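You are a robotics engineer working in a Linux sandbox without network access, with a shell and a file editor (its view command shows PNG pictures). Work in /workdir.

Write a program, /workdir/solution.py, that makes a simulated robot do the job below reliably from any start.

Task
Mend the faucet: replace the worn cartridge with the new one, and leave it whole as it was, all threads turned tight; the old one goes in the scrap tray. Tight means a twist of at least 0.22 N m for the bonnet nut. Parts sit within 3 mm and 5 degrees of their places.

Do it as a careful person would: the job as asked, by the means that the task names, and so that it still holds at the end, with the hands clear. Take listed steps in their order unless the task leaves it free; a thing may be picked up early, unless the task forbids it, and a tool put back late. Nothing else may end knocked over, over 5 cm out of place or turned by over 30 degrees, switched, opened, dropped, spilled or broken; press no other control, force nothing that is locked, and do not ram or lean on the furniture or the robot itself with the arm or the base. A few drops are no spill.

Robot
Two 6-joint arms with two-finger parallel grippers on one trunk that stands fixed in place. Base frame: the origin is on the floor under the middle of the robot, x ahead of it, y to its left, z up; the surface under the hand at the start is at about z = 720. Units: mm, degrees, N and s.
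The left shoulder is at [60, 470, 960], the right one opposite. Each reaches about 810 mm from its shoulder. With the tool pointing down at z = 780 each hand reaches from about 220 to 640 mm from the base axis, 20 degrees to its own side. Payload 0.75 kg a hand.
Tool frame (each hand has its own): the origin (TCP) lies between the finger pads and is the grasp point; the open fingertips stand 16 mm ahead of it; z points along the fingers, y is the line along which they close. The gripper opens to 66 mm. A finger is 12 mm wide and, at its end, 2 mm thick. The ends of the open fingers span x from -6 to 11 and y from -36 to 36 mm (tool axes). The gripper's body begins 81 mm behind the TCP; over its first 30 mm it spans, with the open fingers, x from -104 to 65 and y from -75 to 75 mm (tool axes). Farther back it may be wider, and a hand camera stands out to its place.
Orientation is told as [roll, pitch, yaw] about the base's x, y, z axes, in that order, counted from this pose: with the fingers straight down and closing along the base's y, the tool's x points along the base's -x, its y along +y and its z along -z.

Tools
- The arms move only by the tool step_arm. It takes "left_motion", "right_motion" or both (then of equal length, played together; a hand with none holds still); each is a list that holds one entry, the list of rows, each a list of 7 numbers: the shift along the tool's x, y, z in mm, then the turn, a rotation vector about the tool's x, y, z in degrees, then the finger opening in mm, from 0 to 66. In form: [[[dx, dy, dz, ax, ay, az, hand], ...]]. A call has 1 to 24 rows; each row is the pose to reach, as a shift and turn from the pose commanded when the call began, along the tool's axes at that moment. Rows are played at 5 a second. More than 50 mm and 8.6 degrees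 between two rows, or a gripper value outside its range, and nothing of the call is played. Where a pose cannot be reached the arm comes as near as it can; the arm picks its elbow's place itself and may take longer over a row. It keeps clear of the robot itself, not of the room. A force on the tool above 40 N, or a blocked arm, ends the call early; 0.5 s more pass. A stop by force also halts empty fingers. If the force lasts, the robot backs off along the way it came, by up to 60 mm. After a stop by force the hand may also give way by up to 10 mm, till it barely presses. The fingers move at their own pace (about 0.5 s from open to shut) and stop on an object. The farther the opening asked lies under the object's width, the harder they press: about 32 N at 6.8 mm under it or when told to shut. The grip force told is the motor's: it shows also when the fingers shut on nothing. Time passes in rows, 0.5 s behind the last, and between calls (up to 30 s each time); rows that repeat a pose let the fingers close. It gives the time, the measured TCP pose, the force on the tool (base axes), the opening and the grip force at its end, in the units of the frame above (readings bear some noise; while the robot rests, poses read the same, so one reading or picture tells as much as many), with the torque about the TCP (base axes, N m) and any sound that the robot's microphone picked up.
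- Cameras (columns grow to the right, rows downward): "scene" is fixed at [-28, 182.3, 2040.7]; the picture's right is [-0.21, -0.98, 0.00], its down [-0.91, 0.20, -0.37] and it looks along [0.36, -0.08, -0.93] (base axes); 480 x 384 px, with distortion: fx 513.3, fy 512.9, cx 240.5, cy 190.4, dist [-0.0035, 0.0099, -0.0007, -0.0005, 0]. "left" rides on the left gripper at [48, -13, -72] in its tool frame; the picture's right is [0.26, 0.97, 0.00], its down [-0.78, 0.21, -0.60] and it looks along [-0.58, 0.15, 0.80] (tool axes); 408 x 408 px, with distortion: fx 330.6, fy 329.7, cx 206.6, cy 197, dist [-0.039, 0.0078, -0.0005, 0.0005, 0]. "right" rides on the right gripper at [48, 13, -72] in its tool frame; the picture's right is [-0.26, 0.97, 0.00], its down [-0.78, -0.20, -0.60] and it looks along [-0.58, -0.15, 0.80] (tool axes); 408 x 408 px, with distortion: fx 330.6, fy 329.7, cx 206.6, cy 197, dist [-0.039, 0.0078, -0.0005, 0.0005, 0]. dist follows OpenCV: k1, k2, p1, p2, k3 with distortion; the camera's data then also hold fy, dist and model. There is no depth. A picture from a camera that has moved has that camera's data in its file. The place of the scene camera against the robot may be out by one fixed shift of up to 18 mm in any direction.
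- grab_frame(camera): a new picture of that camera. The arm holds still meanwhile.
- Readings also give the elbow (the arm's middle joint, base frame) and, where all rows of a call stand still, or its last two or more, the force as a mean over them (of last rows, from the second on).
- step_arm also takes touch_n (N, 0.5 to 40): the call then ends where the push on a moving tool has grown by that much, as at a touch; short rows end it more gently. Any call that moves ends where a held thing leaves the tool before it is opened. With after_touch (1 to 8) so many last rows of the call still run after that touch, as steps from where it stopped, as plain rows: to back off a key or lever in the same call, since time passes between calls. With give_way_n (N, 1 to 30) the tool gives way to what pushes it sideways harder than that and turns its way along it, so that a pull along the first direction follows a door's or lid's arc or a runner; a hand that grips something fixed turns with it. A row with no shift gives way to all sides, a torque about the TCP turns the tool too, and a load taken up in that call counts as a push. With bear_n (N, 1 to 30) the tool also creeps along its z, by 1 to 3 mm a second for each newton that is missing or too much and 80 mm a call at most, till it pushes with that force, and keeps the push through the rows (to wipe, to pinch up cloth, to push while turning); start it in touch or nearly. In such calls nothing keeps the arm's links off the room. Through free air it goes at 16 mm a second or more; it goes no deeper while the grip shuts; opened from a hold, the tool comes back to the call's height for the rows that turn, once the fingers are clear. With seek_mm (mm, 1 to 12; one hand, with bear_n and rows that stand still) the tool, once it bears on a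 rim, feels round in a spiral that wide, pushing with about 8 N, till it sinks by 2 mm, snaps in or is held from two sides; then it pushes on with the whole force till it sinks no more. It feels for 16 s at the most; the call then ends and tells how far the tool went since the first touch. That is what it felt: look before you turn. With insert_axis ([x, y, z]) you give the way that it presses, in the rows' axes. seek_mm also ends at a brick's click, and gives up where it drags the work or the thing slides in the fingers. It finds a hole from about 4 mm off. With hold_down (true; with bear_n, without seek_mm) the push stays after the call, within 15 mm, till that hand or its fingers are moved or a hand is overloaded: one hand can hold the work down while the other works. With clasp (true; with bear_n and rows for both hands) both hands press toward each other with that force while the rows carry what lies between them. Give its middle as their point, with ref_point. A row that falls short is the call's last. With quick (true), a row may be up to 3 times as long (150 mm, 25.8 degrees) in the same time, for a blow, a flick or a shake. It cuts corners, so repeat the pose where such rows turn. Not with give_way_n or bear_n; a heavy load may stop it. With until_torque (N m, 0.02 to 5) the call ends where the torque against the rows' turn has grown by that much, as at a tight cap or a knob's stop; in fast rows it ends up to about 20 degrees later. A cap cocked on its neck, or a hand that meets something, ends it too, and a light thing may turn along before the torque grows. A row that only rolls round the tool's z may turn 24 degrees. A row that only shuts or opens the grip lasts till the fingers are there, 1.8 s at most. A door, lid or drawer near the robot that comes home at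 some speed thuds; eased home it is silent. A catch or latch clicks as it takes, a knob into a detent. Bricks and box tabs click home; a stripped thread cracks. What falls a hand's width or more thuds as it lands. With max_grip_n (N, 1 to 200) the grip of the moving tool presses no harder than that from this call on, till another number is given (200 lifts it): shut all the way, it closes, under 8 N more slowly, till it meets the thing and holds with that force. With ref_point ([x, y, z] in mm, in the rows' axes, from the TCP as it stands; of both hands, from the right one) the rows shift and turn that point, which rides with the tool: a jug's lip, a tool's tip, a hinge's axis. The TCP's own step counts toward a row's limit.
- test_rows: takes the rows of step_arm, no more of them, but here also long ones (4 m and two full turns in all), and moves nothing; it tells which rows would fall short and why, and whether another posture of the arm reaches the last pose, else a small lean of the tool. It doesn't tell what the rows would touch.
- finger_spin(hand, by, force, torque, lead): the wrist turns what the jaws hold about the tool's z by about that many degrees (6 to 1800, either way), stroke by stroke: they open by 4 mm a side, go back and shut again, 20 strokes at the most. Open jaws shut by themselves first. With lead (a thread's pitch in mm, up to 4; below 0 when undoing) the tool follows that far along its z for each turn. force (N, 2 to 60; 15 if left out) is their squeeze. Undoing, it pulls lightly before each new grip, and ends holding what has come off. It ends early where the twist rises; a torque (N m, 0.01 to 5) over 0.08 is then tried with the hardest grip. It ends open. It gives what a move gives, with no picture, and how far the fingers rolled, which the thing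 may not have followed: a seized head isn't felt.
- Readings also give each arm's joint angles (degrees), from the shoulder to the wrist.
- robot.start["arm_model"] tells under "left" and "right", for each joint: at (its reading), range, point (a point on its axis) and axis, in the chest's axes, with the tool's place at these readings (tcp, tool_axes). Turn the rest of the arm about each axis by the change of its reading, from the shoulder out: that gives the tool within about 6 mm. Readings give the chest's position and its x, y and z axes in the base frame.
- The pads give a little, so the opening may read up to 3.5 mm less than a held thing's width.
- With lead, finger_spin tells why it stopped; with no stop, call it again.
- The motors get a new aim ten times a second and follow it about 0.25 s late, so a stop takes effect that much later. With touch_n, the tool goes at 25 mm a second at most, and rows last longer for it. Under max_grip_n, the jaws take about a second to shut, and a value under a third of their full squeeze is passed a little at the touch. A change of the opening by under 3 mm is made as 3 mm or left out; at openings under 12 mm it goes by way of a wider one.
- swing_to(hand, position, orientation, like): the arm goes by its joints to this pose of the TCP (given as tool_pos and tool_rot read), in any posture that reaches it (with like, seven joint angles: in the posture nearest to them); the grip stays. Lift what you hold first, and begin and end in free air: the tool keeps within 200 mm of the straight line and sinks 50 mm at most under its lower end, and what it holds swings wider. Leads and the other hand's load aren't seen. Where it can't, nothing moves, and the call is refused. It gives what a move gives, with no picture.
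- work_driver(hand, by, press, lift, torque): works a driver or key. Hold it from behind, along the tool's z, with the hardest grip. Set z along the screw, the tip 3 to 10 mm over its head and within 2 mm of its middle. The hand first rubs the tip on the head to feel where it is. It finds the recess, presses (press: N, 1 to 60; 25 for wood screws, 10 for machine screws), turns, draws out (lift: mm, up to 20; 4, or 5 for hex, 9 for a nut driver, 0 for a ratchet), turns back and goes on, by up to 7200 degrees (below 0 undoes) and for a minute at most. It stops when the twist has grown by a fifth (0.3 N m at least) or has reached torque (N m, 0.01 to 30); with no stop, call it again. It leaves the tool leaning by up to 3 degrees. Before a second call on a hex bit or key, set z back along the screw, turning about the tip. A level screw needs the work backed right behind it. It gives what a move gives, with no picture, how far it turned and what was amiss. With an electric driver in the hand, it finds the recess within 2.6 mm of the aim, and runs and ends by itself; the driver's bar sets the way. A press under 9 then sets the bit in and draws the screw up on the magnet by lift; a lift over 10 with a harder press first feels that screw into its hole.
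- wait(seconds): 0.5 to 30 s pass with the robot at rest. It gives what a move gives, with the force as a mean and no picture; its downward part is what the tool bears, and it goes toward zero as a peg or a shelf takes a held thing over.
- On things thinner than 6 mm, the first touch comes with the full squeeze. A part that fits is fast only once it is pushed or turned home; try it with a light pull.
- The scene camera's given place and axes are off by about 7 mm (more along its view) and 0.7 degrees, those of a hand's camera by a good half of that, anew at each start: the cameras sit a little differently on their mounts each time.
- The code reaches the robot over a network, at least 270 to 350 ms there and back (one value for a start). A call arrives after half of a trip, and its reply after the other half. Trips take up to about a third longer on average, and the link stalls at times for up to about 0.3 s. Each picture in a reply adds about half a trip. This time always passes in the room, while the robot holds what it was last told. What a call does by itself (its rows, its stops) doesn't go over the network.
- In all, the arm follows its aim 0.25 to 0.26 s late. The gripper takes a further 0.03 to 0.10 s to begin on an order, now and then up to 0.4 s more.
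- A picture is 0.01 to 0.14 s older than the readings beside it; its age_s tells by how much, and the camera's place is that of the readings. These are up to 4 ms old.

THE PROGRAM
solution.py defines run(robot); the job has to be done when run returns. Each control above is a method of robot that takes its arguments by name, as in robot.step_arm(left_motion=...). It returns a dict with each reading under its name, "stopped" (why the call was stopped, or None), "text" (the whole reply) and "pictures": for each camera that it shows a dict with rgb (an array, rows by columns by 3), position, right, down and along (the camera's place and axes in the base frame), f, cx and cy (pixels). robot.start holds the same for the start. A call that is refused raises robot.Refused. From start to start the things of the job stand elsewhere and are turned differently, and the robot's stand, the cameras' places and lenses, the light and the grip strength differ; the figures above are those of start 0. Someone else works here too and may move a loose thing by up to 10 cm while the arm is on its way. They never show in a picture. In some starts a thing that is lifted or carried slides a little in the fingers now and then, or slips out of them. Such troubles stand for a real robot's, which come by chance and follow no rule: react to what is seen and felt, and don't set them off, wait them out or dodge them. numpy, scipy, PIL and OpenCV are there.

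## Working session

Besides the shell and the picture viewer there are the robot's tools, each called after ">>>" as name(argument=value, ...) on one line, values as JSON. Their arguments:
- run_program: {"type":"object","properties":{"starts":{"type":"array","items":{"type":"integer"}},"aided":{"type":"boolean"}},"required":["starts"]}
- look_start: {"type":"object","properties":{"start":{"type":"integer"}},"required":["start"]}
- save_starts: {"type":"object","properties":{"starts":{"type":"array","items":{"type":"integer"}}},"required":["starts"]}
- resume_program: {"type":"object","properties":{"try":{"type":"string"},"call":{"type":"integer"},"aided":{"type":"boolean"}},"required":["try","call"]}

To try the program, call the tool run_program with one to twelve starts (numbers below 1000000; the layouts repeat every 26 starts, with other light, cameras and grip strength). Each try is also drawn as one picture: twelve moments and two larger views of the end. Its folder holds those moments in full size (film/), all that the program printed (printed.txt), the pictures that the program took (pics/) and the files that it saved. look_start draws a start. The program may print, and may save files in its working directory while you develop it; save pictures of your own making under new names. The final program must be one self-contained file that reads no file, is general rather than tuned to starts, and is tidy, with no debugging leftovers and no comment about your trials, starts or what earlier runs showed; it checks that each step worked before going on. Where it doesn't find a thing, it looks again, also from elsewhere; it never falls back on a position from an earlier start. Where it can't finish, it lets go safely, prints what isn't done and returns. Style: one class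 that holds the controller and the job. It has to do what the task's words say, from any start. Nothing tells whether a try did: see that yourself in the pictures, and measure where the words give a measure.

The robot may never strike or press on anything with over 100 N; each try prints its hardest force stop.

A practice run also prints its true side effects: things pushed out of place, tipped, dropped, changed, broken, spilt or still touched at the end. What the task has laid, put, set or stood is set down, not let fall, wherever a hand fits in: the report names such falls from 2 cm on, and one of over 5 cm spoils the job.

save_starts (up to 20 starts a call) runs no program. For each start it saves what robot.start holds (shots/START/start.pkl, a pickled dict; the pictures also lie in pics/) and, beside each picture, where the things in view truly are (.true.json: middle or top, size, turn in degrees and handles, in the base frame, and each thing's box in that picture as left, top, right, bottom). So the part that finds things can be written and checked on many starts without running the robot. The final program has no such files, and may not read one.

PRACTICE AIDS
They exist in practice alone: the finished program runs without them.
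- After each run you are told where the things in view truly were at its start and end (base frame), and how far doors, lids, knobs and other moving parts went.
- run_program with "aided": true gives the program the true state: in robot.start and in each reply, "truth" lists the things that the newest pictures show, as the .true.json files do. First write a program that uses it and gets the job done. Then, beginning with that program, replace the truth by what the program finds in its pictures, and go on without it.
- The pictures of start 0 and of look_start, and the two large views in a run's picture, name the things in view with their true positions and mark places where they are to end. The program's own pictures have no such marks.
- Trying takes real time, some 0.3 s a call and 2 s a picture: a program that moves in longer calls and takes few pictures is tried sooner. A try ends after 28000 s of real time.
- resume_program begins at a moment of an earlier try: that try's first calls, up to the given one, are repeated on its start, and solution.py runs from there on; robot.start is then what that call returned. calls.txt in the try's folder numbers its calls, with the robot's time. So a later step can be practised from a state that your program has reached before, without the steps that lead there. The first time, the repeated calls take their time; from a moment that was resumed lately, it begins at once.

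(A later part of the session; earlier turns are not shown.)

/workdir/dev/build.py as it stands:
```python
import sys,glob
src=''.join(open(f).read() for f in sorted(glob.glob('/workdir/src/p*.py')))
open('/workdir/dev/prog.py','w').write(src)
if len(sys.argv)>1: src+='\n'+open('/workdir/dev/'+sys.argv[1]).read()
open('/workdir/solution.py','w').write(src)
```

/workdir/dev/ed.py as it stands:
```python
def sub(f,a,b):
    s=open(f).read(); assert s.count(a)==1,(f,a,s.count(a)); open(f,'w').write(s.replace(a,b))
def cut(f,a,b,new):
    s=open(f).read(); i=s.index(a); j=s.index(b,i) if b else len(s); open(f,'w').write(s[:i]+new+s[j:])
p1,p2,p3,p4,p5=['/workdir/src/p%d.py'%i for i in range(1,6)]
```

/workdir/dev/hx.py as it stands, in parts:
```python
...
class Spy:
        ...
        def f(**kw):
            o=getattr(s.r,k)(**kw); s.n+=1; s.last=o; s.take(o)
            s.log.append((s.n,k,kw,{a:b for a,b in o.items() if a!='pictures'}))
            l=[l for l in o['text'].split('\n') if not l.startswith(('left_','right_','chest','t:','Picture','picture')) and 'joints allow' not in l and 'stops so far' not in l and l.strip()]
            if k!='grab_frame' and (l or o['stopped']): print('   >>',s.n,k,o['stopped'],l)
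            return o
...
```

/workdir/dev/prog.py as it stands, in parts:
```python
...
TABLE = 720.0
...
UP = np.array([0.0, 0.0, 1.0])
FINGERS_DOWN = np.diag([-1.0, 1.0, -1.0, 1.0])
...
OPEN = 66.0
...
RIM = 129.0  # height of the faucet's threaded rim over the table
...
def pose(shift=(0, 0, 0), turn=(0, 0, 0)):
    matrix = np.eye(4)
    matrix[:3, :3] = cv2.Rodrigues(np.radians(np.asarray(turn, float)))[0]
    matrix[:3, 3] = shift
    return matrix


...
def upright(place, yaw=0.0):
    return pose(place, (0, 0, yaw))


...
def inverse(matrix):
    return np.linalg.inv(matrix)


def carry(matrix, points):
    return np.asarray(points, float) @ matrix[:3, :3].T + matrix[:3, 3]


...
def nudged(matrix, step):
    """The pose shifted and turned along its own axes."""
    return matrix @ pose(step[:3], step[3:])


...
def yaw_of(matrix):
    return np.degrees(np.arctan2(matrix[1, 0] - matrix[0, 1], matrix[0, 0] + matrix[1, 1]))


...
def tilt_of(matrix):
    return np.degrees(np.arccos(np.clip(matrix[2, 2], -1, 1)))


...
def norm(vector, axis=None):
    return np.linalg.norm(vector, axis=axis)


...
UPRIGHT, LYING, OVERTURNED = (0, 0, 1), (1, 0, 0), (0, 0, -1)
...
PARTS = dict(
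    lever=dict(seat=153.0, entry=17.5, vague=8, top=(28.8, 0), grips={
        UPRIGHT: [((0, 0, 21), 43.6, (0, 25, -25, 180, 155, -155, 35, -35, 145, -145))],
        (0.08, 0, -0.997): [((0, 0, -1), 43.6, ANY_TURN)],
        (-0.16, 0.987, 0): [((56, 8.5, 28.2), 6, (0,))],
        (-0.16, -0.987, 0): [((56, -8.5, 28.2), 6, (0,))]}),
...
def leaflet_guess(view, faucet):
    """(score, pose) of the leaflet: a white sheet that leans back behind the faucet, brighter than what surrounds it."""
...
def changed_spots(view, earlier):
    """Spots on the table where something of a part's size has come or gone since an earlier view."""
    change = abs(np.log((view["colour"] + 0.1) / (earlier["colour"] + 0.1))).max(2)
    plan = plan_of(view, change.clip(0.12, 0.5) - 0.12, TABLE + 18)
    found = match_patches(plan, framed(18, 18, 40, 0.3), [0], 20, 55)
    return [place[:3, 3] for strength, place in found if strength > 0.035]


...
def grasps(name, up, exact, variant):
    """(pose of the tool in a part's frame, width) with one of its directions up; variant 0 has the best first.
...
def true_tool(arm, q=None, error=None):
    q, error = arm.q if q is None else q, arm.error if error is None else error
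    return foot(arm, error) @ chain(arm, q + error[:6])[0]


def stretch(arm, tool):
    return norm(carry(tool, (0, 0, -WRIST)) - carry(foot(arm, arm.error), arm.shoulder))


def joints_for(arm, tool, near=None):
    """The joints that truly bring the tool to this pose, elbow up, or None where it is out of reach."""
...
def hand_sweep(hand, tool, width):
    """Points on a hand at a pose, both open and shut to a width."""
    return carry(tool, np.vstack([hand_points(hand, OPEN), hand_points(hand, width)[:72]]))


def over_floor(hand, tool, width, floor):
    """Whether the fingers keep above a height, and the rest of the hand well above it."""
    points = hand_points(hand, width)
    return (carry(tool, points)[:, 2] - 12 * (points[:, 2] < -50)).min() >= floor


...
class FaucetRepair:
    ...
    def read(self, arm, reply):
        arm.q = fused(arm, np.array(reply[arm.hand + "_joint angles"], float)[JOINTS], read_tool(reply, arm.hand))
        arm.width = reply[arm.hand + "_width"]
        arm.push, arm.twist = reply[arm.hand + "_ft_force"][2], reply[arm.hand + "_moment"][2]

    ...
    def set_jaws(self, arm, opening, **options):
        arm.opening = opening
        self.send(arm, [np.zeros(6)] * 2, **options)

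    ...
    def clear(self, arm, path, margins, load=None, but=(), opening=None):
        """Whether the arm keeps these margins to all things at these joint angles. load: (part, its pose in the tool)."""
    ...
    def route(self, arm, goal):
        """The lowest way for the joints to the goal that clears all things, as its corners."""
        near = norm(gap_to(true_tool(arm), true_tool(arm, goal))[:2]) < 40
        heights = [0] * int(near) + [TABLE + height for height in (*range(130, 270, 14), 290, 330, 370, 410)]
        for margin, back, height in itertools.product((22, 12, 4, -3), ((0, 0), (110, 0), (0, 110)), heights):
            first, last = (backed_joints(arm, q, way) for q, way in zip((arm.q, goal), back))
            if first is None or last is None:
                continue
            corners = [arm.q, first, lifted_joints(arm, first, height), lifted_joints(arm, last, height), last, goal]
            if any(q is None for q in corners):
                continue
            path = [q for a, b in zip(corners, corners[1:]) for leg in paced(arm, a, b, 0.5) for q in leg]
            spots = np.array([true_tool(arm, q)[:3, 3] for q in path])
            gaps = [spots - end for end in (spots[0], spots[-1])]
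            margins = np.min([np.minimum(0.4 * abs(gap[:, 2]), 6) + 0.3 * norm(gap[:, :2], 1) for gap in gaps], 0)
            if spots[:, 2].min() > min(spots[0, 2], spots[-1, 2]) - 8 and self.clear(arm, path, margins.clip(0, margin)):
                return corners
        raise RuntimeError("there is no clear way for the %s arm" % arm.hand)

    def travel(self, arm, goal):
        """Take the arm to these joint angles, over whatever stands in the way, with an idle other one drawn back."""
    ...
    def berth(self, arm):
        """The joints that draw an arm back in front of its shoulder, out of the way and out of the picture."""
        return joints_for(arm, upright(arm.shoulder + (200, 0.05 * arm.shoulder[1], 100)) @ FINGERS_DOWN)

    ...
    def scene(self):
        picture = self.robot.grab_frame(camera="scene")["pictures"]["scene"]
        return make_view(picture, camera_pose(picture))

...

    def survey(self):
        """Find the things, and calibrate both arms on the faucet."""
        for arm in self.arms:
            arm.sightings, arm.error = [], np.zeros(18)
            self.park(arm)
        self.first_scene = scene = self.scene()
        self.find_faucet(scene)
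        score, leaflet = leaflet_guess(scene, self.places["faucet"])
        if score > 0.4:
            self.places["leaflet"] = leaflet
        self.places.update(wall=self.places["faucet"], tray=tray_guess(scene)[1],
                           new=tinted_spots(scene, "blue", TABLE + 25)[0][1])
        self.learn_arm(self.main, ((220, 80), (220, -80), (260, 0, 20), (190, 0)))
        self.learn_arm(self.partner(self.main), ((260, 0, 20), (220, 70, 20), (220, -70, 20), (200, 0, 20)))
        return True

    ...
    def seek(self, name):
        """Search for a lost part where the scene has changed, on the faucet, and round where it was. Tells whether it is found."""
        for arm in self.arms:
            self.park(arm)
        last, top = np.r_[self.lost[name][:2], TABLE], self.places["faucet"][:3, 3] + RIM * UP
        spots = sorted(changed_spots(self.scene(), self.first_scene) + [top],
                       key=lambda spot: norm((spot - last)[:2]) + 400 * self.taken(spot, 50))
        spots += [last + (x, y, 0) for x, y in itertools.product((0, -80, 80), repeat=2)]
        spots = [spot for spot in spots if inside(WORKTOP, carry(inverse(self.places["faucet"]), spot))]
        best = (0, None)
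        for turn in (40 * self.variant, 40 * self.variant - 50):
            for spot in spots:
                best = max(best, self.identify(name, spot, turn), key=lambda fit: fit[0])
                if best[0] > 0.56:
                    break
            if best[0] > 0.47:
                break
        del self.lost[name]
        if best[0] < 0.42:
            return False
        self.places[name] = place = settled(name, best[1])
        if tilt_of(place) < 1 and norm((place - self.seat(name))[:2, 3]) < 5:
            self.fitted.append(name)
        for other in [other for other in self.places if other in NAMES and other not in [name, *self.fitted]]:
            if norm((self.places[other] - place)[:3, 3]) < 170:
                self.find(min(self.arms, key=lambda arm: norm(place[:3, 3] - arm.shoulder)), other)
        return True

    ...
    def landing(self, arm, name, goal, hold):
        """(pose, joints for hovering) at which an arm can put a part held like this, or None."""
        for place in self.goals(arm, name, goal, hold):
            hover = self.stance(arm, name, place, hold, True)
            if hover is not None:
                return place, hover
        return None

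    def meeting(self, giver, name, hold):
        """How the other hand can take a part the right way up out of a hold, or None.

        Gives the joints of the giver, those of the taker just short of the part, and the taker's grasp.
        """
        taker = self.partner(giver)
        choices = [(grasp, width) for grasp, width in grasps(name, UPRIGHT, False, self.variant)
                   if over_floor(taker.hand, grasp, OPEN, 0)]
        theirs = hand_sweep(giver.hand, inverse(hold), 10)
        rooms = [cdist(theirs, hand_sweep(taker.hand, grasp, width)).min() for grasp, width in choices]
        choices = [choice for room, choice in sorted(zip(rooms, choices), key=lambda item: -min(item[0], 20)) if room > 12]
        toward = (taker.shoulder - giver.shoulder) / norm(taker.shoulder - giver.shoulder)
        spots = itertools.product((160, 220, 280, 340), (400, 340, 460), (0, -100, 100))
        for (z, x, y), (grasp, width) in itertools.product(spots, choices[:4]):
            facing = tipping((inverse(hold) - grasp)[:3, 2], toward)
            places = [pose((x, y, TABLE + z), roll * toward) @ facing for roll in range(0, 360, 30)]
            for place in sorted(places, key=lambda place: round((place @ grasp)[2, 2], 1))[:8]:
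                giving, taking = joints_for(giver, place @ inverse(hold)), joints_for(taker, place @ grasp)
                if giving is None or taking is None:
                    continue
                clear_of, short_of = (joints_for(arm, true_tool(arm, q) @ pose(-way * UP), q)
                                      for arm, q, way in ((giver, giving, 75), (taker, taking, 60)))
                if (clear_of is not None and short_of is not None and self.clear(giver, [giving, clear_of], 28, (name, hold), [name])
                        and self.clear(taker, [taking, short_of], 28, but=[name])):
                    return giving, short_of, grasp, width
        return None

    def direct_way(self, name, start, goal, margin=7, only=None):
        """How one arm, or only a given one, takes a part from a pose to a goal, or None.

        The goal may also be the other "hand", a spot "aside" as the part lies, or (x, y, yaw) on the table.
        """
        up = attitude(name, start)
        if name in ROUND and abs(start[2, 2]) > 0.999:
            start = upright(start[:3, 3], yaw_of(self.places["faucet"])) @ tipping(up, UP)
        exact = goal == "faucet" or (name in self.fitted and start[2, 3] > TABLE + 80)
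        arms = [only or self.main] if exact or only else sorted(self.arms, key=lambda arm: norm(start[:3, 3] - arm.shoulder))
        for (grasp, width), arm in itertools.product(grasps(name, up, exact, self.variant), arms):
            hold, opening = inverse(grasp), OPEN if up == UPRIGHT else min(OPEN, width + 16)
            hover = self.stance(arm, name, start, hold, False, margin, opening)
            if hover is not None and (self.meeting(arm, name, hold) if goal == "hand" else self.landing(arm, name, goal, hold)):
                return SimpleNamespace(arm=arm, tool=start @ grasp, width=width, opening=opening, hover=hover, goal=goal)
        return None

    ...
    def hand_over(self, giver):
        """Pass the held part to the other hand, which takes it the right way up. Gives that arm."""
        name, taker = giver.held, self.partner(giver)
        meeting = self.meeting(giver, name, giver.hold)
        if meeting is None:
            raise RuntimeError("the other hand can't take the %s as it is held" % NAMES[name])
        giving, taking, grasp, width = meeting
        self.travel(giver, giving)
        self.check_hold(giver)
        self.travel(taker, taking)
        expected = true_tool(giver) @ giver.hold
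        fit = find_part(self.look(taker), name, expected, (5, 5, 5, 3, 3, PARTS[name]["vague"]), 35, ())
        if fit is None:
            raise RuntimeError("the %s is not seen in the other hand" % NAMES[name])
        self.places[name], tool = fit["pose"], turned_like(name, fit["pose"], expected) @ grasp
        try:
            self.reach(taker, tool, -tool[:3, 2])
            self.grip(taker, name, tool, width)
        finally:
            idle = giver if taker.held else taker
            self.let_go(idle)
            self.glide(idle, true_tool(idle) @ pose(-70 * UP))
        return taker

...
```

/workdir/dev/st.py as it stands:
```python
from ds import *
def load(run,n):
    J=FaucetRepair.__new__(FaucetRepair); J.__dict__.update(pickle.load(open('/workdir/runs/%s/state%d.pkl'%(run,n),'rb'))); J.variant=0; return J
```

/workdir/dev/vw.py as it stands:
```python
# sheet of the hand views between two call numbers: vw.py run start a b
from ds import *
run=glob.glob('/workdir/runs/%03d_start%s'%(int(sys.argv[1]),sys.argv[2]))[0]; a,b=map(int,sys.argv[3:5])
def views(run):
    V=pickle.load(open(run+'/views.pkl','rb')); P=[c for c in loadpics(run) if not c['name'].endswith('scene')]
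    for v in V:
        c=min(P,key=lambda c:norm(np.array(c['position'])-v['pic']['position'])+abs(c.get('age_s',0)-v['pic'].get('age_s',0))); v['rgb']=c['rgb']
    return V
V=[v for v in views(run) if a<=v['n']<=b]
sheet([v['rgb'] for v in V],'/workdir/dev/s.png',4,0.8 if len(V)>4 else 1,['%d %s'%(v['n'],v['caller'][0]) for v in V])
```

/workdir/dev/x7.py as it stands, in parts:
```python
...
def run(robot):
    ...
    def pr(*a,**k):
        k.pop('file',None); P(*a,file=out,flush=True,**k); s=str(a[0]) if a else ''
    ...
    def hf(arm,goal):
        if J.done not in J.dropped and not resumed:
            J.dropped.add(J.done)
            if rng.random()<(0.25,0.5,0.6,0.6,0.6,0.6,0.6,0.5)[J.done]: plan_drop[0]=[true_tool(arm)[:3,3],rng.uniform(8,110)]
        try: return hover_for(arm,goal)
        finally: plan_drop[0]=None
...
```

```bash
cd /workdir/dev; export PYTHONPATH=.:$PYTHONPATH; cat hx.py; sed -n 1,14p ../runs/041_start16/trace.txt | cut -c1-200; sed -n 42,50p ../runs/041_start16/calls.txt; cat > /tmp/t.py <<'E'
from st import *
for run,n in (('041_start16',139),('041_start18',200)):
    ns=sorted(int(f.split('state')[-1][:-4]) for f in glob.glob('/workdir/runs/%s/state*.pkl'%run)); print(ns)
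    J=load(run,ns[-1]); arm=J.arms[0]; print(true_tool(arm)[:3,3],tilt_of(true_tool(arm)@FINGERS_DOWN),stretch(arm,true_tool(arm)),arm.width)
    for k in J.places:
        print(k,[m for m in range(0,-40,-3) if J.clear(arm,[arm.q],m,but=[o for o in J.places if o!=k])][:1],end=' ')
    L=J.places['leaflet']; print(carry(L,(151,0,0)),yaw_of(L))
E
python build.py; python /tmp/t.py; python vw.py 41 16 36 66
```

```text
import pickle,time,sys
np.set_printoptions(precision=2,suppress=True,linewidth=220,floatmode='fixed',sign=' ')
class Spy:
    def __init__(s,robot,n=0): s.arms=[]; s.r=robot; s.n=n; s.log=[]; s.start=robot.start; s.Refused=robot.Refused; s.last=robot.start; s.t=0; s.truth={}; s.when={}; s.take(robot.start)
    def take(s,o):
        s.t=o.get('t',s.t)
        for t in o.get('truth',[]):
            if 'centre' in t: k=t['name'].split()[{'n':0,'w':0}.get(t['name'][0],-1)]
            else: continue
            u=s.truth.get(k)
            if u and not any(a.held==k for a in getattr(s,'arms',[])) and (norm(np.array(u['centre'])-t['centre'])>12 or abs(u['tilt']-t['tilt'])>20): print('JUMP',k,s.when[k],u['centre'],'->',t['centre'],'tilt',t['tilt'])
            s.truth[k]=t; s.when[k]=s.n
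    def __getattr__(s,k):
        def f(**kw):
            o=getattr(s.r,k)(**kw); s.n+=1; s.last=o; s.take(o)
            s.log.append((s.n,k,kw,{a:b for a,b in o.items() if a!='pictures'}))
            l=[l for l in o['text'].split('\n') if not l.startswith(('left_','right_','chest','t:','Picture','picture')) and 'joints allow' not in l and 'stops so far' not in l and l.strip()]
            if k!='grab_frame' and (l or o['stopped']): print('   >>',s.n,k,o['stopped'],l)
            return o
        return f
=== state 25 ('lever', 'table')
  25-25 t70 plan  ('lever', 'table') left tool [ 403.74  124.28  894.00] tilt 0 -> table
  30-30 t86 gauge  lever -0.0 | est-true [ 1.34  4.54  0.00] yaw -135/-135 tilt 0/0
  32-33 t93 grip l w 42.9 hold [  0.30  -0.00 -21.46   0.03  -0.02 179.87]
   >> 35 step_arm None ['heard: pop']
  33-42 t104 draw l 21 True
  43-44 t106 check_hold l w 42.9 hold [   0.82   -0.05  -21.65    0.71   -0.15 -179.17] | est-true [ 1.12  3.35  0.20] yaw -134/-135 tilt 0/0
JUMP leaflet 45 [641.0, 292.0, 853.0] -> [654.0, 312.0, 853.0] tilt 0
   >> 46 step_arm stopped in row 7 (left hand): the held thing left the tool; the commanded pose is now the measured one ['heard: thud', 'stopped in row 7 (left hand): the held thing left the tool; th
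Mishap: the lever has slipped out of the fingers
  46-49 t117 free_hands  
=== state 49 seek
  52-59 t149 identify  lever at [ 486.00  300.00  720.00] score 0.18 | est-true [ 110.81   20.10   26.71] yaw -114/148 tilt 117/0
  59-64 t186 identify  lever at [ 434.00  332.00  720.00] score 0.77 | est-true [-0.01  3.48 -0.13] yaw 148/148 tilt 1/0
42 104.4 s swing_to
43 106.2 s step_arm
44 106.6 s grab_frame
45 108.9 s step_arm
46 111.6 s step_arm
47 113.2 s step_arm
48 114.3 s swing_to
49 116.8 s step_arm
50 120.5 s step_arm
[25, 49, 64, 94, 139, 140, 141, 142, 143, 144, 145, 146, 147, 148, 149, 150, 151, 152, 153, 154, 155, 156]
[ 465.13  267.18  795.31] 17.419931700065924 440.7503126687322 65.5
table [0] trunk [0] faucet [-27] worn [0] dome [0] leaflet [0] wall [0] tray [0] new [0] lever [0] [ 621.56  293.16  852.45] 59.225895219972244
[25, 51, 60, 79, 108, 133, 176, 200, 201, 202, 203, 204, 205, 206, 207, 208, 209, 210, 211, 212, 213, 214, 215, 216, 217]
[ 507.78  250.88  812.00] 23.517630829098508 464.3218916953767 65.5
table [0] trunk [0] faucet [-30] worn [0] nut [0] leaflet [0] wall [0] tray [0] new [0] lever [0] [ 645.16  222.13  852.45] 27.708244793209303
```

View /workdir/runs/041_start16/film.png

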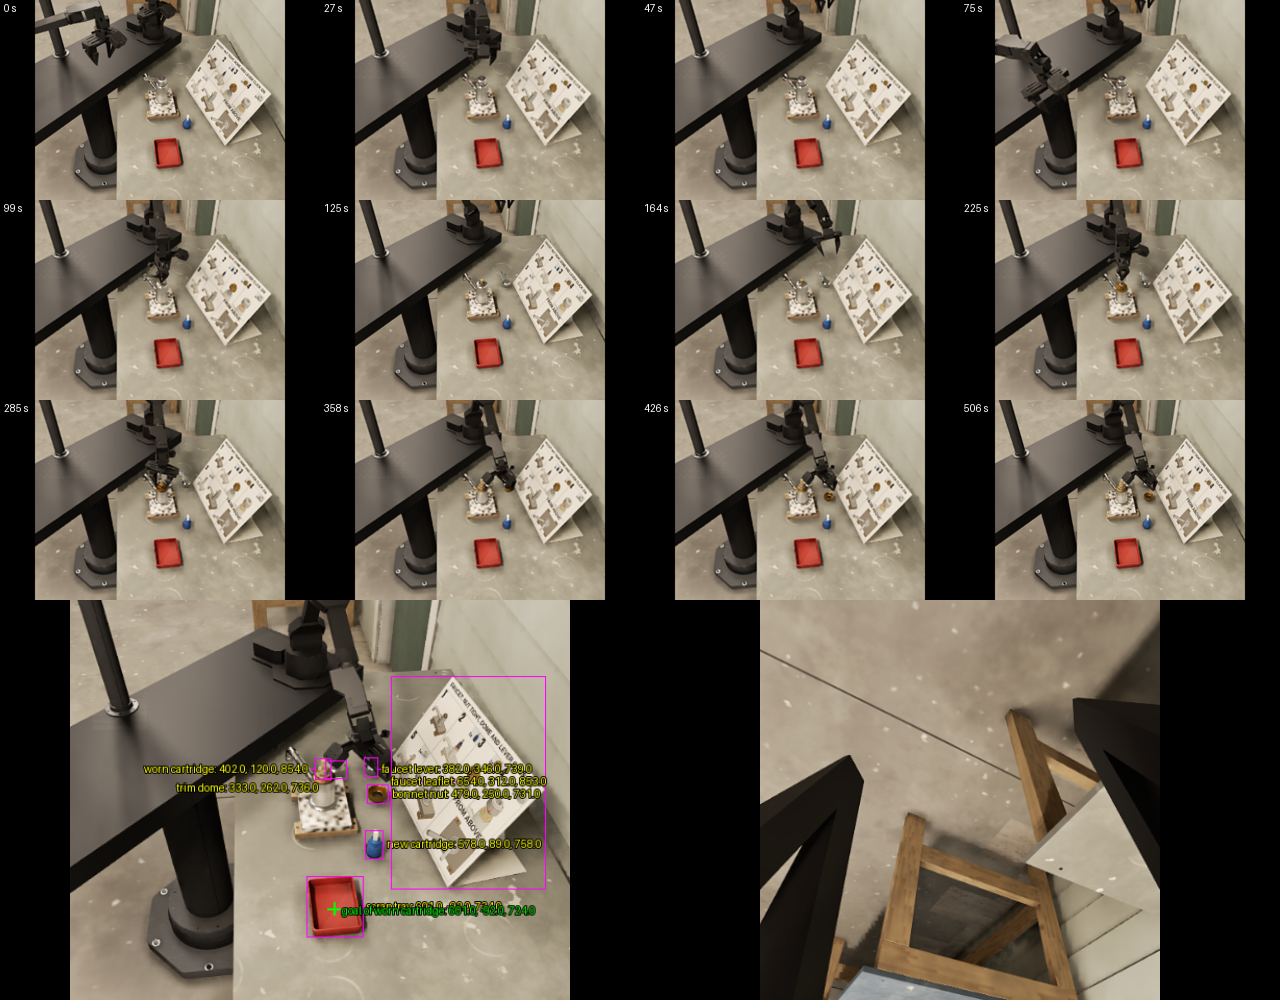

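```bash
cd /workdir/dev; export PYTHONPATH=.:$PYTHONPATH; grep -h JUMP ../runs/*/trace.txt | awk '{print $2}' | sort | uniq -c; grep JUMP ../runs/*/trace.txt | grep -E "leaflet|tray" | cut -c1-200; cat > /tmp/t.py <<'E'
from st import *
L=pickle.load(open('/workdir/runs/041_start16/log.pkl','rb'))
for n,k,kw,o in L[43:50]:
    print(n,k,o.get('left_tool_pos'),o.get('left_tool_rot'),o.get('left_ft_force'),len(kw.get('left_motion',[[]])[0]),[(t['name'],t['centre']) for t in o.get('truth',[]) if 'centre' in t and ('leaf' in t['name'] or 'lever' in t['name'])])
E
python /tmp/t.py
```

```text
     15 dome
      1 leaflet
     15 lever
     14 new
      5 nut
      7 worn
../runs/041_start16/trace.txt:JUMP leaflet 45 [641.0, 292.0, 853.0] -> [654.0, 312.0, 853.0] tilt 0
44 grab_frame None None None 0 [('faucet lever', [382.0, 100.0, 920.0]), ('faucet leaflet', [641.0, 292.0, 853.0])]
45 step_arm [400.3, 120.6, 933.5] [-0.2, 1.7, 51.1] [-2.1, 1.5, -4.5] 5 [('faucet lever', [380.0, 101.0, 929.0]), ('faucet leaflet', [641.0, 292.0, 853.0])]
46 step_arm [437.5, 249.2, 931.1] [19.4, -15.1, 67.5] [-7.1, 5.0, -1.8] 11 [('faucet lever', [382.0, 346.0, 739.0]), ('faucet leaflet', [654.0, 312.0, 853.0])]
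47 step_arm [437.7, 249.1, 931.2] [19.4, -15.1, 67.5] [-7.7, 4.8, -2.1] 2 [('faucet lever', [382.0, 346.0, 739.0]), ('faucet leaflet', [654.0, 312.0, 853.0])]
48 swing_to [437.7, 249.1, 931.4] [19.4, -15.1, 67.5] [-4.2, 2.7, -3.1] 0 [('faucet lever', [382.0, 346.0, 739.0]), ('faucet leaflet', [654.0, 312.0, 853.0])]
49 step_arm [437.8, 248.7, 977.8] [19.2, -14.9, 67.4] [4.5, -4.0, 0.7] 8 [('faucet lever', [382.0, 346.0, 739.0]), ('faucet leaflet', [654.0, 312.0, 853.0])]
50 step_arm [383.7, 405.5, 1058.5] [10.8, 3.3, 37.5] [6.3, -1.3, 2.6] 14 [('faucet lever', [382.0, 346.0, 739.0]), ('faucet leaflet', [654.0, 312.0, 853.0])]
```

```bash
cd /workdir/dev; export PYTHONPATH=.:$PYTHONPATH; cat > /tmp/e.py <<'E'
from ed import *
sub(p3,'''        for margin, back, height in itertools.product((22, 12, 4, -3), ((0, 0), (110, 0), (0, 110)), heights):
''','''        leeways = [next((margin for margin in range(0, -60, -3) if self.clear(arm, [q], margin)), -60) for q in (arm.q, goal)]
        for margin, back, height in itertools.product((22, 12, 4, -3, -8), ((0, 0), (110, 0), (0, 110)), heights):
''')
cut(p3,'            margins = np.min([np.minimum(0.4','                return corners','''            margins = np.min([leeway + np.minimum(0.4 * abs(gap[:, 2]), 6) + 0.3 * norm(gap[:, :2], 1)
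                              for leeway, gap in zip(leeways, gaps)], 0)
            margins = margins.clip(None, max(margin, 0)) + min(margin, 0)
            if spots[:, 2].min() > min(spots[0, 2], spots[-1, 2]) - 8 and self.clear(arm, path, margins):
''')
sub(p3,'''        """The lowest way for the joints to the goal that clears all things, as its corners."""''','''        """The lowest way for the joints to the goal that clears all things, as its corners.

        Its margin grows with the distance from its ends, which may be as close to things as they are.
        """''')
sub(p4,'''        score, leaflet = leaflet_guess(scene, self.places["faucet"])
        if score > 0.4:
            self.places["leaflet"] = leaflet
''','''        self.find_leaflet(scene)
''')
sub(p4,'''    def survey(self):''','''    def find_leaflet(self, scene):
        score, leaflet = leaflet_guess(scene, self.places["faucet"])
        if score > 0.4:
            self.places["leaflet"] = leaflet

    def survey(self):''')
sub(p4,'''        last, top = np.r_[self.lost[name][:2], TABLE], self.places["faucet"][:3, 3] + RIM * UP
        spots = sorted(changed_spots(self.scene(), self.first_scene) + [top],''','''        scene, last, top = self.scene(), np.r_[self.lost[name][:2], TABLE], self.places["faucet"][:3, 3] + RIM * UP
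        self.find_leaflet(scene)
        spots = sorted(changed_spots(scene, self.first_scene) + [top],''')
E
python /tmp/e.py; python build.py; cat > /tmp/t.py <<'E'
from st import *
for run,n in (('041_start16',139),('041_start18',200)):
    J=load(run,n); arm=J.arms[0]; t=time.time()
    c=J.route(arm,J.berth(arm)); print([np.int32(true_tool(arm,q)[:3,3]) for q in c],time.time()-t)
E
python /tmp/t.py; grep -nE "hand_over|plan|RAISES|Mishap|check_hold|grip" ../runs/041_start18/trace.txt | sed -n 5,40p | cut -c1-210
```

```text
[array([ 464,  266,  793], dtype=int32), array([ 464,  266,  793], dtype=int32), array([ 464,  266,  849], dtype=int32), array([  259,   493,  1059], dtype=int32), array([  259,   493,  1059], dtype=int32), array([  259,   493,  1059], dtype=int32)] 6.14286470413208
[array([ 507,  252,  809], dtype=int32), array([ 507,  252,  809], dtype=int32), array([ 507,  252,  863], dtype=int32), array([  260,   493,  1059], dtype=int32), array([  260,   493,  1059], dtype=int32), array([  260,   493,  1059], dtype=int32)] 6.113089561462402
15:  60-60 t166 plan  ('lever', 'table') left tool [ 558.08  205.76  748.36] tilt 18 -> aside
17:  66-67 t206 grip l w 43.0 hold [   2.18   -0.08   -3.91  126.73 -105.47  -15.22]
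18:  68-69 t209 check_hold l w 43.0 hold [   2.06    0.69   -1.83  129.05 -110.64   -7.96] | est-true [ 3.51 10.19 -0.18] yaw -129/122 tilt 172/169
19:  72-73 t218 check_hold l w 43.0 hold [   1.82    0.53   -1.23  128.61 -111.51   -8.13] | est-true [ 0.28  6.15  0.34] yaw 102/105 tilt 176/175
23:  79-79 t228 plan  ('lever', 'table') left tool [ 342.26  385.89  750.08] tilt 0 -> hand
25:  84-85 t250 grip l w 43.5 hold [   0.74    0.07   -2.52 -154.14  -88.75   -6.47]
26:  86-87 t252 check_hold l w 43.5 hold [   3.02   -0.76    0.82 -154.31  -83.70   -1.79] | est-true [ 0.27  6.15 -1.82] yaw -157/103 tilt 175/174
27:  87-87 hand_over RAISES the other hand can't take the lever as it is held
28:Mishap: the other hand can't take the lever as it is held
29:  88-89 t255 check_hold l w 43.5 hold [   3.17   -0.93    0.61 -153.65  -83.21   -1.86] | est-true [-0.19  6.37 -2.02] yaw -152/103 tilt 174/174
33: 108-108 t290 plan  ('lever', 'table') left tool [ 324.04  337.72  750.20] tilt 0 -> hand
35: 113-114 t305 grip l w 43.3 hold [  -0.04    0.07   -1.42 -154.38  -88.90   -6.53]
36: 115-116 t308 check_hold l w 43.3 hold [   0.92   -0.81    2.89 -153.63  -88.01   -3.45] | est-true [-0.35  8.94 -1.71] yaw -83/-149 tilt 176/174
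37: 116-116 hand_over RAISES the other hand can't take the lever as it is held
38:Mishap: the other hand can't take the lever as it is held
39: 117-118 t311 check_hold l w 43.3 hold [   0.97   -0.93    2.83 -153.57  -87.57   -3.63] | est-true [-0.19  8.81 -1.47] yaw -81/-149 tilt 176/175
43: 133-133 t334 plan  ('lever', 'table') left tool [ 325.15  336.88  749.90] tilt 0 -> hand
45: 137-138 t348 grip l w 43.3 hold [  -1.85    0.08   -3.38 -113.87 -134.69   -3.77]
46: 139-140 t350 check_hold l w 43.3 hold [  -1.37   -0.69   -1.07 -112.75 -132.24   -0.75] | est-true [ 0.44  5.91 -0.14] yaw -87/-146 tilt 174/175
47: 144-145 t369 check_hold l w 43.3 hold [  -1.23   -0.67   -1.20 -113.56 -131.28    0.14] | est-true [ 8.24  6.80 -1.11] yaw -22/-91 tilt 105/103
48: 152-153 t392 grip r w 43.0 hold [   6.62    0.00  -18.64   55.76   -0.82 -171.09]
49: 140-155 t396 hand_over l 
50: 160-161 t418 check_hold r w 43.0 hold [   7.91    0.02  -19.18   55.35   -0.32 -171.06] | est-true [ 3.45  3.54  0.79] yaw 127/126 tilt 0/1
55: 176-176 t444 plan  ('dome', 'table') left tool [ 407.19  127.14  865.00] tilt 0 -> table
57: 183-184 t465 grip l w 55.9 hold [  0.42   0.00 -26.27   0.38   0.82 179.97]
60: 192-193 t477 check_hold l w 55.9 hold [  0.25  -0.13 -25.92   0.77   0.72 179.98] | est-true [ 4.60  7.13  0.21] yaw -134/-135 tilt 1/1
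62:Mishap: the dome has slipped out of the fingers
65: 200-200 seek RAISES there is no clear way for the left arm
66:Mishap: there is no clear way for the left arm
69: 201-201 seek RAISES there is no clear way for the left arm
70:Mishap: there is no clear way for the left arm
73: 202-202 seek RAISES there is no clear way for the left arm
74:Mishap: there is no clear way for the left arm
77: 203-203 seek RAISES there is no clear way for the left arm
78:Mishap: there is no clear way for the left arm
81: 204-204 seek RAISES there is no clear way for the left arm
```

```bash
cd /workdir/dev; export PYTHONPATH=.:$PYTHONPATH; cat > /tmp/t.py <<'E'
from st import *
J=load('041_start18',79); giver,taker=J.arms
for h in ([0.74,0.07,-2.52,-154.14,-88.75,-6.47],[3.02,-0.76,0.82,-154.31,-83.70,-1.79],[0.92,-0.81,2.89,-153.63,-88.01,-3.45],[-1.37,-0.69,-1.07,-112.75,-132.24,-0.75]):
    hold=nudged(FINGERS_DOWN,np.array(h)); name='lever'
    choices = [(grasp, width) for grasp, width in grasps(name, UPRIGHT, False, 0) if over_floor(taker.hand, grasp, OPEN, 0)]
    theirs = hand_sweep(giver.hand, inverse(hold), 10)
    rooms = [cdist(theirs, hand_sweep(taker.hand, grasp, width)).min() for grasp, width in choices]
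    t=time.time(); print(len(choices),np.sort(rooms)[::-1][:10],J.meeting(giver,name,hold) is not None,time.time()-t)
up=(0.08,0,-0.997)
for g,w in grasps('lever',up,True,0):
    theirs = hand_sweep(giver.hand, g, 10)
    rooms = [cdist(theirs, hand_sweep(taker.hand, grasp, width)).min() for grasp, width in choices]
    print('%.0f:%.1f'%(yaw_of(g),max(rooms)),end=' ')
E
python /tmp/t.py
```

```text
90 [ 12.11  11.89  11.84  11.60  11.59  11.34  11.34  11.32  11.27  11.25] True 0.7364687919616699
90 [ 9.30  9.12  9.09  9.00  8.98  8.95  8.94  8.94  8.92  8.90] False 0.07722306251525879
90 [ 11.29  11.22  11.21  11.17  11.10  11.06  11.02  11.01  11.01  10.87] False 0.07717108726501465
90 [ 13.65  13.26  12.91  12.87  12.86  12.84  12.79  12.78  12.76  12.75] True 3.4756579399108887
-180:6.4 -160:7.9 160:7.9 -140:10.8 140:10.8 -120:12.4 120:12.4 -100:11.9 100:11.9 -80:12.2 80:12.2 -60:12.8 60:12.8 -40:11.8 40:11.8 -20:8.5 20:8.5 0:6.5 
```

```bash
cd /workdir/dev; export PYTHONPATH=.:$PYTHONPATH; cat > /tmp/e.py <<'E'
from ed import *
sub(p4,'''    def meeting(self, giver, name, hold):
        """How the other hand can take a part the right way up out of a hold, or None.
''','''    def meeting(self, giver, name, hold, held_by, least):
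        """How the other hand can take a part the right way up out of a hold of some width, with the least room, or None.
''')
sub(p4,'hand_sweep(giver.hand, inverse(hold), 10)','hand_sweep(giver.hand, inverse(hold), held_by)')
sub(p4,'key=lambda item: -min(item[0], 20)) if room > 12]','key=lambda item: -min(item[0], 20)) if room > least]')
sub(p4,'''            if hover is not None and (self.meeting(arm, name, hold) if goal == "hand" else self.landing(arm, name, goal, hold)):
''','''            if hover is None:
                continue
            if self.meeting(arm, name, hold, width, 13) if goal == "hand" else self.landing(arm, name, goal, hold):
''')
sub(p5,'self.meeting(giver, name, giver.hold)','self.meeting(giver, name, giver.hold, giver.width, 8)')
E
python /tmp/e.py; python build.py; cat > /tmp/t.py <<'E'
from st import *
J=load('041_start18',79); giver,taker=J.arms
for name in ('lever','dome','nut','new'):
  choices = [(grasp, width) for grasp, width in grasps(name, UPRIGHT, False, 0) if over_floor(taker.hand, grasp, OPEN, 0)]
  for up in PARTS[name]['grips']:
    if up==UPRIGHT: continue
    print(name,up,end=': ')
    for g,w in grasps(name,up,True,0):
        theirs = hand_sweep(giver.hand, g, w)
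        rooms = [cdist(theirs, hand_sweep(taker.hand, grasp, width)).min() for grasp, width in choices]
        print('%.0f'%(max(rooms)),end=' ')
    print()
E
python /tmp/t.py
```

```text
lever (0.08, 0, -0.997): 4 8 8 16 16 19 19 17 17 17 17 20 20 16 16 9 9 4 
lever (-0.16, 0.987, 0): 30 
lever (-0.16, -0.987, 0): 30 
dome (0, 0, -1): 26 26 26 26 26 26 26 26 26 26 26 26 26 26 26 26 26 26 
dome (1, 0, 0): 10 10 22 22 
nut (0, 0, -1): 23 23 23 23 23 23 23 23 23 23 23 23 23 23 23 23 23 23 
nut (1, 0, 0): 10 10 18 18 
new (1, 0, 0): 4 35 33 
```

```bash
cd /workdir/dev; export PYTHONPATH=.:$PYTHONPATH; cat > /tmp/e.py <<'E'
s=open('x7.py').read()
s=s.replace('''            if rng.random()<(0.25,0.5,0.6,0.6,0.6,0.6,0.6,0.5)[J.done]: plan_drop[0]=[true_tool(arm)[:3,3],rng.uniform(8,110)]
''','''            if 'leaflet' in J.places and rng.random()<0.25:
                L=J.places['leaflet']; front=L[:3,2]*(1,1,0); front/=norm(front)
                for _ in range(200):
                    spot=carry(L,(0,rng.uniform(-200,200),0))+front*rng.uniform(0,25)+rng.uniform(45,75)*UP
                    place=upright(spot,rng.uniform(0,360))@pose(turn=(*rng.uniform(-25,25,2),0))
                    q=joints_for(arm,place@inverse(arm.hold))
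                    if q is not None and J.clear(arm,[q],0) and norm((spot-arm.shoulder)[:2])<570:
                        J.travel(arm,q); P('[%d] LDROP'%r.n,arm.held,np.int32(spot)); pr('DROP'); J.set_jaws(arm,OPEN); J.set_jaws(arm,0)
            if rng.random()<(0.3,0.4,0.5,0.5,0.5,0.5,0.5,0.5)[J.done]: plan_drop[0]=[true_tool(arm)[:3,3],rng.uniform(8,130)]
''')
open('x9.py','w').write(s)
E
python /tmp/e.py; python build.py x9.py
```

```text
(no output)
```

>>> run_program(starts=[16,18,6,19,10,24], aided=true)

```text
start 16: the program ran to its end; ended at 2643 s after 946 calls; force stops 1, the hardest at 40 N; side effects: none; picture: runs/042_start16/film.png
truly, at the start (base frame, mm): new cartridge middle [578.0, 89.0, 758.0], turned -58.0 degrees; trim dome middle [403.0, 120.0, 856.0], turned -45.0 degrees; faucet lever middle [381.0, 98.0, 892.0], turned -45.0 degrees; scrap tray top [601.0, -92.0, 724.0], turned -45.0 degrees; faucet leaflet middle [641.0, 292.0, 853.0], turned -31.0 degrees
truly, at the end (base frame, mm): new cartridge middle [402.0, 119.0, 853.0], turned -46.0 degrees; trim dome middle [403.0, 120.0, 856.0], turned -62.0 degrees; faucet lever middle [409.0, 280.0, 739.0], turned -129.0 degrees; worn cartridge middle [593.0, -99.0, 763.0], turned -56.0 degrees; scrap tray top [601.0, -92.0, 724.0], turned -45.0 degrees; faucet leaflet middle [645.0, 295.0, 853.0], turned -32.0 degrees; scrap tray middle [601.0, -92.0, 734.0], turned -45.0 degrees
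[47] LDROP lever [ 457  280  784]
[49] Mishap: the lever has slipped out of the fingers
[58] seek lever True [ 393  299  739] 0 0
[75] DROP dome [ 417  257  963]
[77] Mishap: the dome has slipped out of the fingers
[120] seek dome True [ 500   35  736] 180 180
[207] LDROP nut [ 438  293  771]
[209] Mishap: the bonnet nut has slipped out of the fingers
[221] seek nut True [ 444  232  731] 180 180
[348] DROP new [ 533   77  873]
[350] Mishap: the new cartridge has slipped out of the fingers
[569] seek new True [ 486   49  737] 90 90
[664] Mishap: the new cartridge has slipped out of the fingers
[678] seek new True [320  -6 759] 0 0
[685] Mishap: the new cartridge has slipped out of the fingers
[698] seek new True [322  -7 759] 0 0
[850] DROP dome [ 410 -106  849]
[852] Mishap: the dome has slipped out of the fingers
[860] seek dome True [ 411 -109  736] 0 0
[926] LDROP lever [ 458  285  773]
[928] Mishap: the lever has slipped out of the fingers
[929] Mishap: there is no clear way for the left arm
[930] Mishap: there is no clear way for the left arm
[931] Mishap: there is no clear way for the left arm
[932] Mishap: there is no clear way for the left arm
[933] Mishap: there is no clear way for the left arm
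[934] Mishap: there is no clear way for the left arm
[935] Mishap: there is no clear way for the left arm
[936] Mishap: there is no clear way for the left arm
[937] Mishap: there is no clear way for the left arm
[937] Not done: the lever is not brought to the faucet.
[937] Mishap: there is no clear way for the left arm
[938] Mishap: there is no clear way for the left arm
[939] Mishap: there is no clear way for the left arm
[940] Mishap: there is no clear way for the left arm
[941] Mishap: there is no clear way for the left arm
[942] Mishap: there is no clear way for the left arm
[943] Mishap: there is no clear way for the left arm
[944] Mishap: there is no clear way for the left arm
[945] Mishap: there is no clear way for the left arm
[946] Mishap: there is no clear way for the left arm
[946] Not done: the hands are not clear.

start 18: the program ran to its end; ended at 3807 s after 732 calls; force stops 0; side effects: none; picture: runs/042_start18/film.png
truly, at the start (base frame, mm): new cartridge middle [417.0, -48.0, 758.0], turned -73.0 degrees; trim dome middle [403.0, 120.0, 856.0], turned -45.0 degrees; faucet lever middle [381.0, 98.0, 892.0], turned -45.0 degrees; scrap tray top [601.0, -92.0, 724.0], turned -45.0 degrees; scrap tray middle [601.0, -92.0, 734.0], turned -45.0 degrees
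truly, at the end (base frame, mm): new cartridge middle [417.0, -48.0, 758.0], turned -73.0 degrees; trim dome middle [403.0, 120.0, 856.0], turned -45.0 degrees; faucet lever middle [533.0, 274.0, 738.0], turned 44.0 degrees; worn cartridge middle [402.0, 119.0, 853.0], turned -45.0 degrees; scrap tray top [601.0, -92.0, 724.0], turned -45.0 degrees
[47] LDROP lever [ 542  228  788]
[49] Mishap: the lever has slipped out of the fingers
[57] seek lever True [ 533  274  738] 114 112
[57] Mishap: neither arm can bring the lever to the table
[73] seek lever True [ 533  274  738] 114 115
[73] Mishap: neither arm can bring the lever to the table
[172] seek lever True [ 533  274  738] 114 115
[172] Mishap: neither arm can bring the lever to the table
[235] seek lever True [ 533  274  738] 114 116
[235] Mishap: neither arm can bring the lever to the table
[374] seek lever True [ 533  274  738] 114 90
[374] Mishap: neither arm can bring the lever to the table
[504] seek lever True [ 533  274  738] 114 116
[504] Mishap: neither arm can bring the lever to the table
[603] seek lever True [ 533  274  738] 114 116
[603] Mishap: neither arm can bring the lever to the table
[638] seek lever True [ 533  274  738] 114 90
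[638] Mishap: neither arm can bring the lever to the table
[722] seek lever True [ 533  274  738] 114 117
[722] Mishap: neither arm can bring the lever to the table
[722] Not done: the lever is not brought to the table.
[722] Not done: the dome is not brought to the table.
[722] Not done: the bonnet nut is not brought to the table.
[722] Not done: the worn cartridge is not brought to the tray.
[722] Not done: the new cartridge is not brought to the faucet.
[722] Not done: the bonnet nut is not brought to the faucet.
[722] Not done: the dome is not brought to the faucet.
[722] Not done: the lever is not brought to the faucet.
[728] seek lever True [ 533  274  738] 114 112

start 6: the program ran to its end; ended at 2170 s after 838 calls; force stops 1, the hardest at 40 N; side effects: none; picture: runs/042_start6/film.png
truly, at the start (base frame, mm): new cartridge middle [462.0, -9.0, 758.0], turned -175.0 degrees; trim dome middle [403.0, 120.0, 856.0], turned -45.0 degrees; faucet lever middle [381.0, 98.0, 892.0], turned -45.0 degrees; scrap tray top [502.0, -139.0, 724.0], turned -136.0 degrees; scrap tray middle [502.0, -139.0, 734.0], turned -136.0 degrees; faucet leaflet middle [563.0, 420.0, 853.0], turned -47.0 degrees
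truly, at the end (base frame, mm): trim dome middle [403.0, 120.0, 856.0], turned -157.0 degrees; faucet lever middle [381.0, 98.0, 892.0], turned -45.0 degrees; worn cartridge middle [507.0, -136.0, 763.0], turned -53.0 degrees; scrap tray top [502.0, -139.0, 724.0], turned -136.0 degrees; faucet leaflet middle [590.0, 441.0, 853.0], turned -47.0 degrees
[48] LDROP lever [ 465  370  767]
[50] Mishap: the lever has slipped out of the fingers
[69] seek lever True [ 437  333  739] 0 0
[86] DROP dome [ 432  166  947]
[88] Mishap: the dome has slipped out of the fingers
[104] seek dome True [ 315  535  736] 0 120
[111] Mishap: the fingers have missed the dome
[126] seek dome True [ 315  535  736] 0 113
[135] Mishap: the fingers have missed the dome
[196] seek dome True [ 315  535  736] 0 0
[241] LDROP nut [ 440  433  775]
[243] Mishap: the bonnet nut has slipped out of the fingers
[259] seek nut True [ 448  437  741] 135 136
[400] DROP new [446 -14 863]
[402] Mishap: the new cartridge has slipped out of the fingers
[460] seek new True [457 -13 759] 0 0
[551] DROP nut [ 554 -286  850]
[553] Mishap: the bonnet nut has slipped out of the fingers
[609] seek nut True [ 577 -287  731] 0 0
[728] DROP dome [ 317  541  839]
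[730] Mishap: the dome has slipped out of the fingers
[739] seek dome True [ 332  539  736] 0 0
[838] The faucet is mended, and the worn cartridge is in the scrap tray.

start 19: the program ran to its end; ended at 1396 s after 599 calls; force stops 0; side effects: none; picture: runs/042_start19/film.png
truly, at the start (base frame, mm): new cartridge middle [307.0, -8.0, 758.0], turned 52.0 degrees; trim dome middle [403.0, 120.0, 856.0], turned -45.0 degrees; faucet lever middle [381.0, 98.0, 892.0], turned -45.0 degrees; scrap tray top [480.0, -78.0, 724.0], turned -140.0 degrees; scrap tray middle [480.0, -78.0, 734.0], turned -140.0 degrees; faucet leaflet middle [606.0, 391.0, 853.0], turned -49.0 degrees
truly, at the end (base frame, mm): trim dome middle [403.0, 120.0, 856.0], turned -80.0 degrees; faucet lever middle [381.0, 99.0, 892.0], turned -46.0 degrees; worn cartridge middle [469.0, -86.0, 763.0], turned -47.0 degrees; faucet leaflet middle [606.0, 391.0, 853.0], turned -49.0 degrees
[78] DROP dome [ 448  178  934]
[80] Mishap: the dome has slipped out of the fingers
[91] seek dome True [ 454  230  736] 0 0
[131] DROP nut [ 427  212  937]
[133] Mishap: the bonnet nut has slipped out of the fingers
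[153] seek nut True [ 452  302  731] 180 180
[296] DROP new [ 310    0  948]
[298] Mishap: the new cartridge has slipped out of the fingers
[351] seek new True [307  -8 759] 0 0
[412] DROP nut [ 521 -212  850]
[414] Mishap: the bonnet nut has slipped out of the fingers
[424] seek nut True [ 517 -217  731] 0 0
[558] DROP lever [ 342  333  843]
[560] Mishap: the lever has slipped out of the fingers
[568] seek lever True [ 276  358  739] 0 0
[599] The faucet is mended, and the worn cartridge is in the scrap tray.

start 10: the program ran to its end; ended at 1104 s after 227 calls; force stops 0; side effects: none; picture: runs/042_start10/film.png
truly, at the start (base frame, mm): new cartridge middle [454.0, 21.0, 758.0], turned -160.0 degrees; trim dome middle [403.0, 120.0, 856.0], turned -45.0 degrees; faucet lever middle [381.0, 98.0, 892.0], turned -45.0 degrees; scrap tray top [601.0, -92.0, 724.0], turned -45.0 degrees; faucet leaflet middle [587.0, 395.0, 853.0], turned -28.0 degrees; scrap tray middle [601.0, -92.0, 734.0], turned -45.0 degrees
truly, at the end (base frame, mm): new cartridge middle [454.0, 21.0, 758.0], turned -160.0 degrees; trim dome middle [403.0, 120.0, 856.0], turned -45.0 degrees; faucet lever middle [506.0, 318.0, 738.0], turned -136.0 degrees; worn cartridge middle [402.0, 119.0, 853.0], turned -45.0 degrees; scrap tray top [601.0, -92.0, 724.0], turned -45.0 degrees; faucet leaflet middle [588.0, 396.0, 853.0], turned -28.0 degrees
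[46] LDROP lever [ 452  342  767]
[48] Mishap: the lever has slipped out of the fingers
[58] seek lever True [ 506  318  738] 114 111
[58] Mishap: neither arm can bring the lever to the table
[67] seek lever True [ 506  318  738] 114 111
[67] Mishap: neither arm can bring the lever to the table
[78] seek lever True [ 506  318  738] 114 113
[78] Mishap: neither arm can bring the lever to the table
[87] seek lever True [ 506  318  738] 114 115
[87] Mishap: neither arm can bring the lever to the table
[98] seek lever True [ 506  318  738] 114 112
[98] Mishap: neither arm can bring the lever to the table
[118] seek lever True [ 506  318  738] 114 116
[118] Mishap: neither arm can bring the lever to the table
[129] seek lever True [ 506  318  738] 114 113
[129] Mishap: neither arm can bring the lever to the table
[201] seek lever True [ 506  318  738] 114 108
[201] Mishap: neither arm can bring the lever to the table
[215] seek lever True [ 506  318  738] 114 112
[215] Mishap: neither arm can bring the lever to the table
[215] Not done: the lever is not brought to the table.
[215] Not done: the dome is not brought to the table.
[215] Not done: the bonnet nut is not brought to the table.
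[215] Not done: the worn cartridge is not brought to the tray.
[215] Not done: the new cartridge is not brought to the faucet.
[215] Not done: the bonnet nut is not brought to the faucet.
[215] Not done: the dome is not brought to the faucet.
[215] Not done: the lever is not brought to the faucet.
[223] seek lever True [ 506  318  738] 114 112

start 24: the program ran to its end; ended at 1789 s after 764 calls; force stops 1, the hardest at 40 N; side effects: none; picture: runs/042_start24/film.png
truly, at the start (base frame, mm): new cartridge middle [503.0, 22.0, 758.0], turned 110.0 degrees; trim dome middle [403.0, 120.0, 856.0], turned -45.0 degrees; faucet lever middle [381.0, 98.0, 892.0], turned -45.0 degrees; scrap tray top [601.0, -92.0, 724.0], turned -45.0 degrees; faucet leaflet middle [609.0, 323.0, 853.0], turned -65.0 degrees; scrap tray middle [601.0, -92.0, 734.0], turned -45.0 degrees
truly, at the end (base frame, mm): trim dome middle [403.0, 120.0, 856.0], turned -66.0 degrees; faucet lever middle [381.0, 98.0, 892.0], turned -45.0 degrees; worn cartridge middle [594.0, -101.0, 763.0], turned -56.0 degrees; scrap tray top [601.0, -92.0, 724.0], turned -45.0 degrees
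[46] LDROP lever [ 475  343  780]
[48] Mishap: the lever has slipped out of the fingers
[57] seek lever True [ 423  409  738] 114 112
[115] DROP dome [ 397  208  945]
[117] Mishap: the dome has slipped out of the fingers
[125] seek dome True [ 418  254  736] 180 180
[200] Mishap: the bonnet nut has slipped out of the fingers
[210] seek nut True [ 403  120  857] 0 0
[247] DROP nut [ 406  218  943]
[249] Mishap: the bonnet nut has slipped out of the fingers
[265] seek nut True [ 472  297  731] 0 0
[332] Mishap: the worn cartridge can't be put in place as it is held
[463] LDROP nut [ 537  246  794]
[465] Mishap: the bonnet nut has slipped out of the fingers
[476] seek nut True [ 497  243  731] 180 180
[636] DROP dome [ 497 -177  850]
[638] Mishap: the dome has slipped out of the fingers
[649] seek dome True [ 523 -206  736] 0 0
[764] The faucet is mended, and the worn cartridge is in the scrap tray.
```

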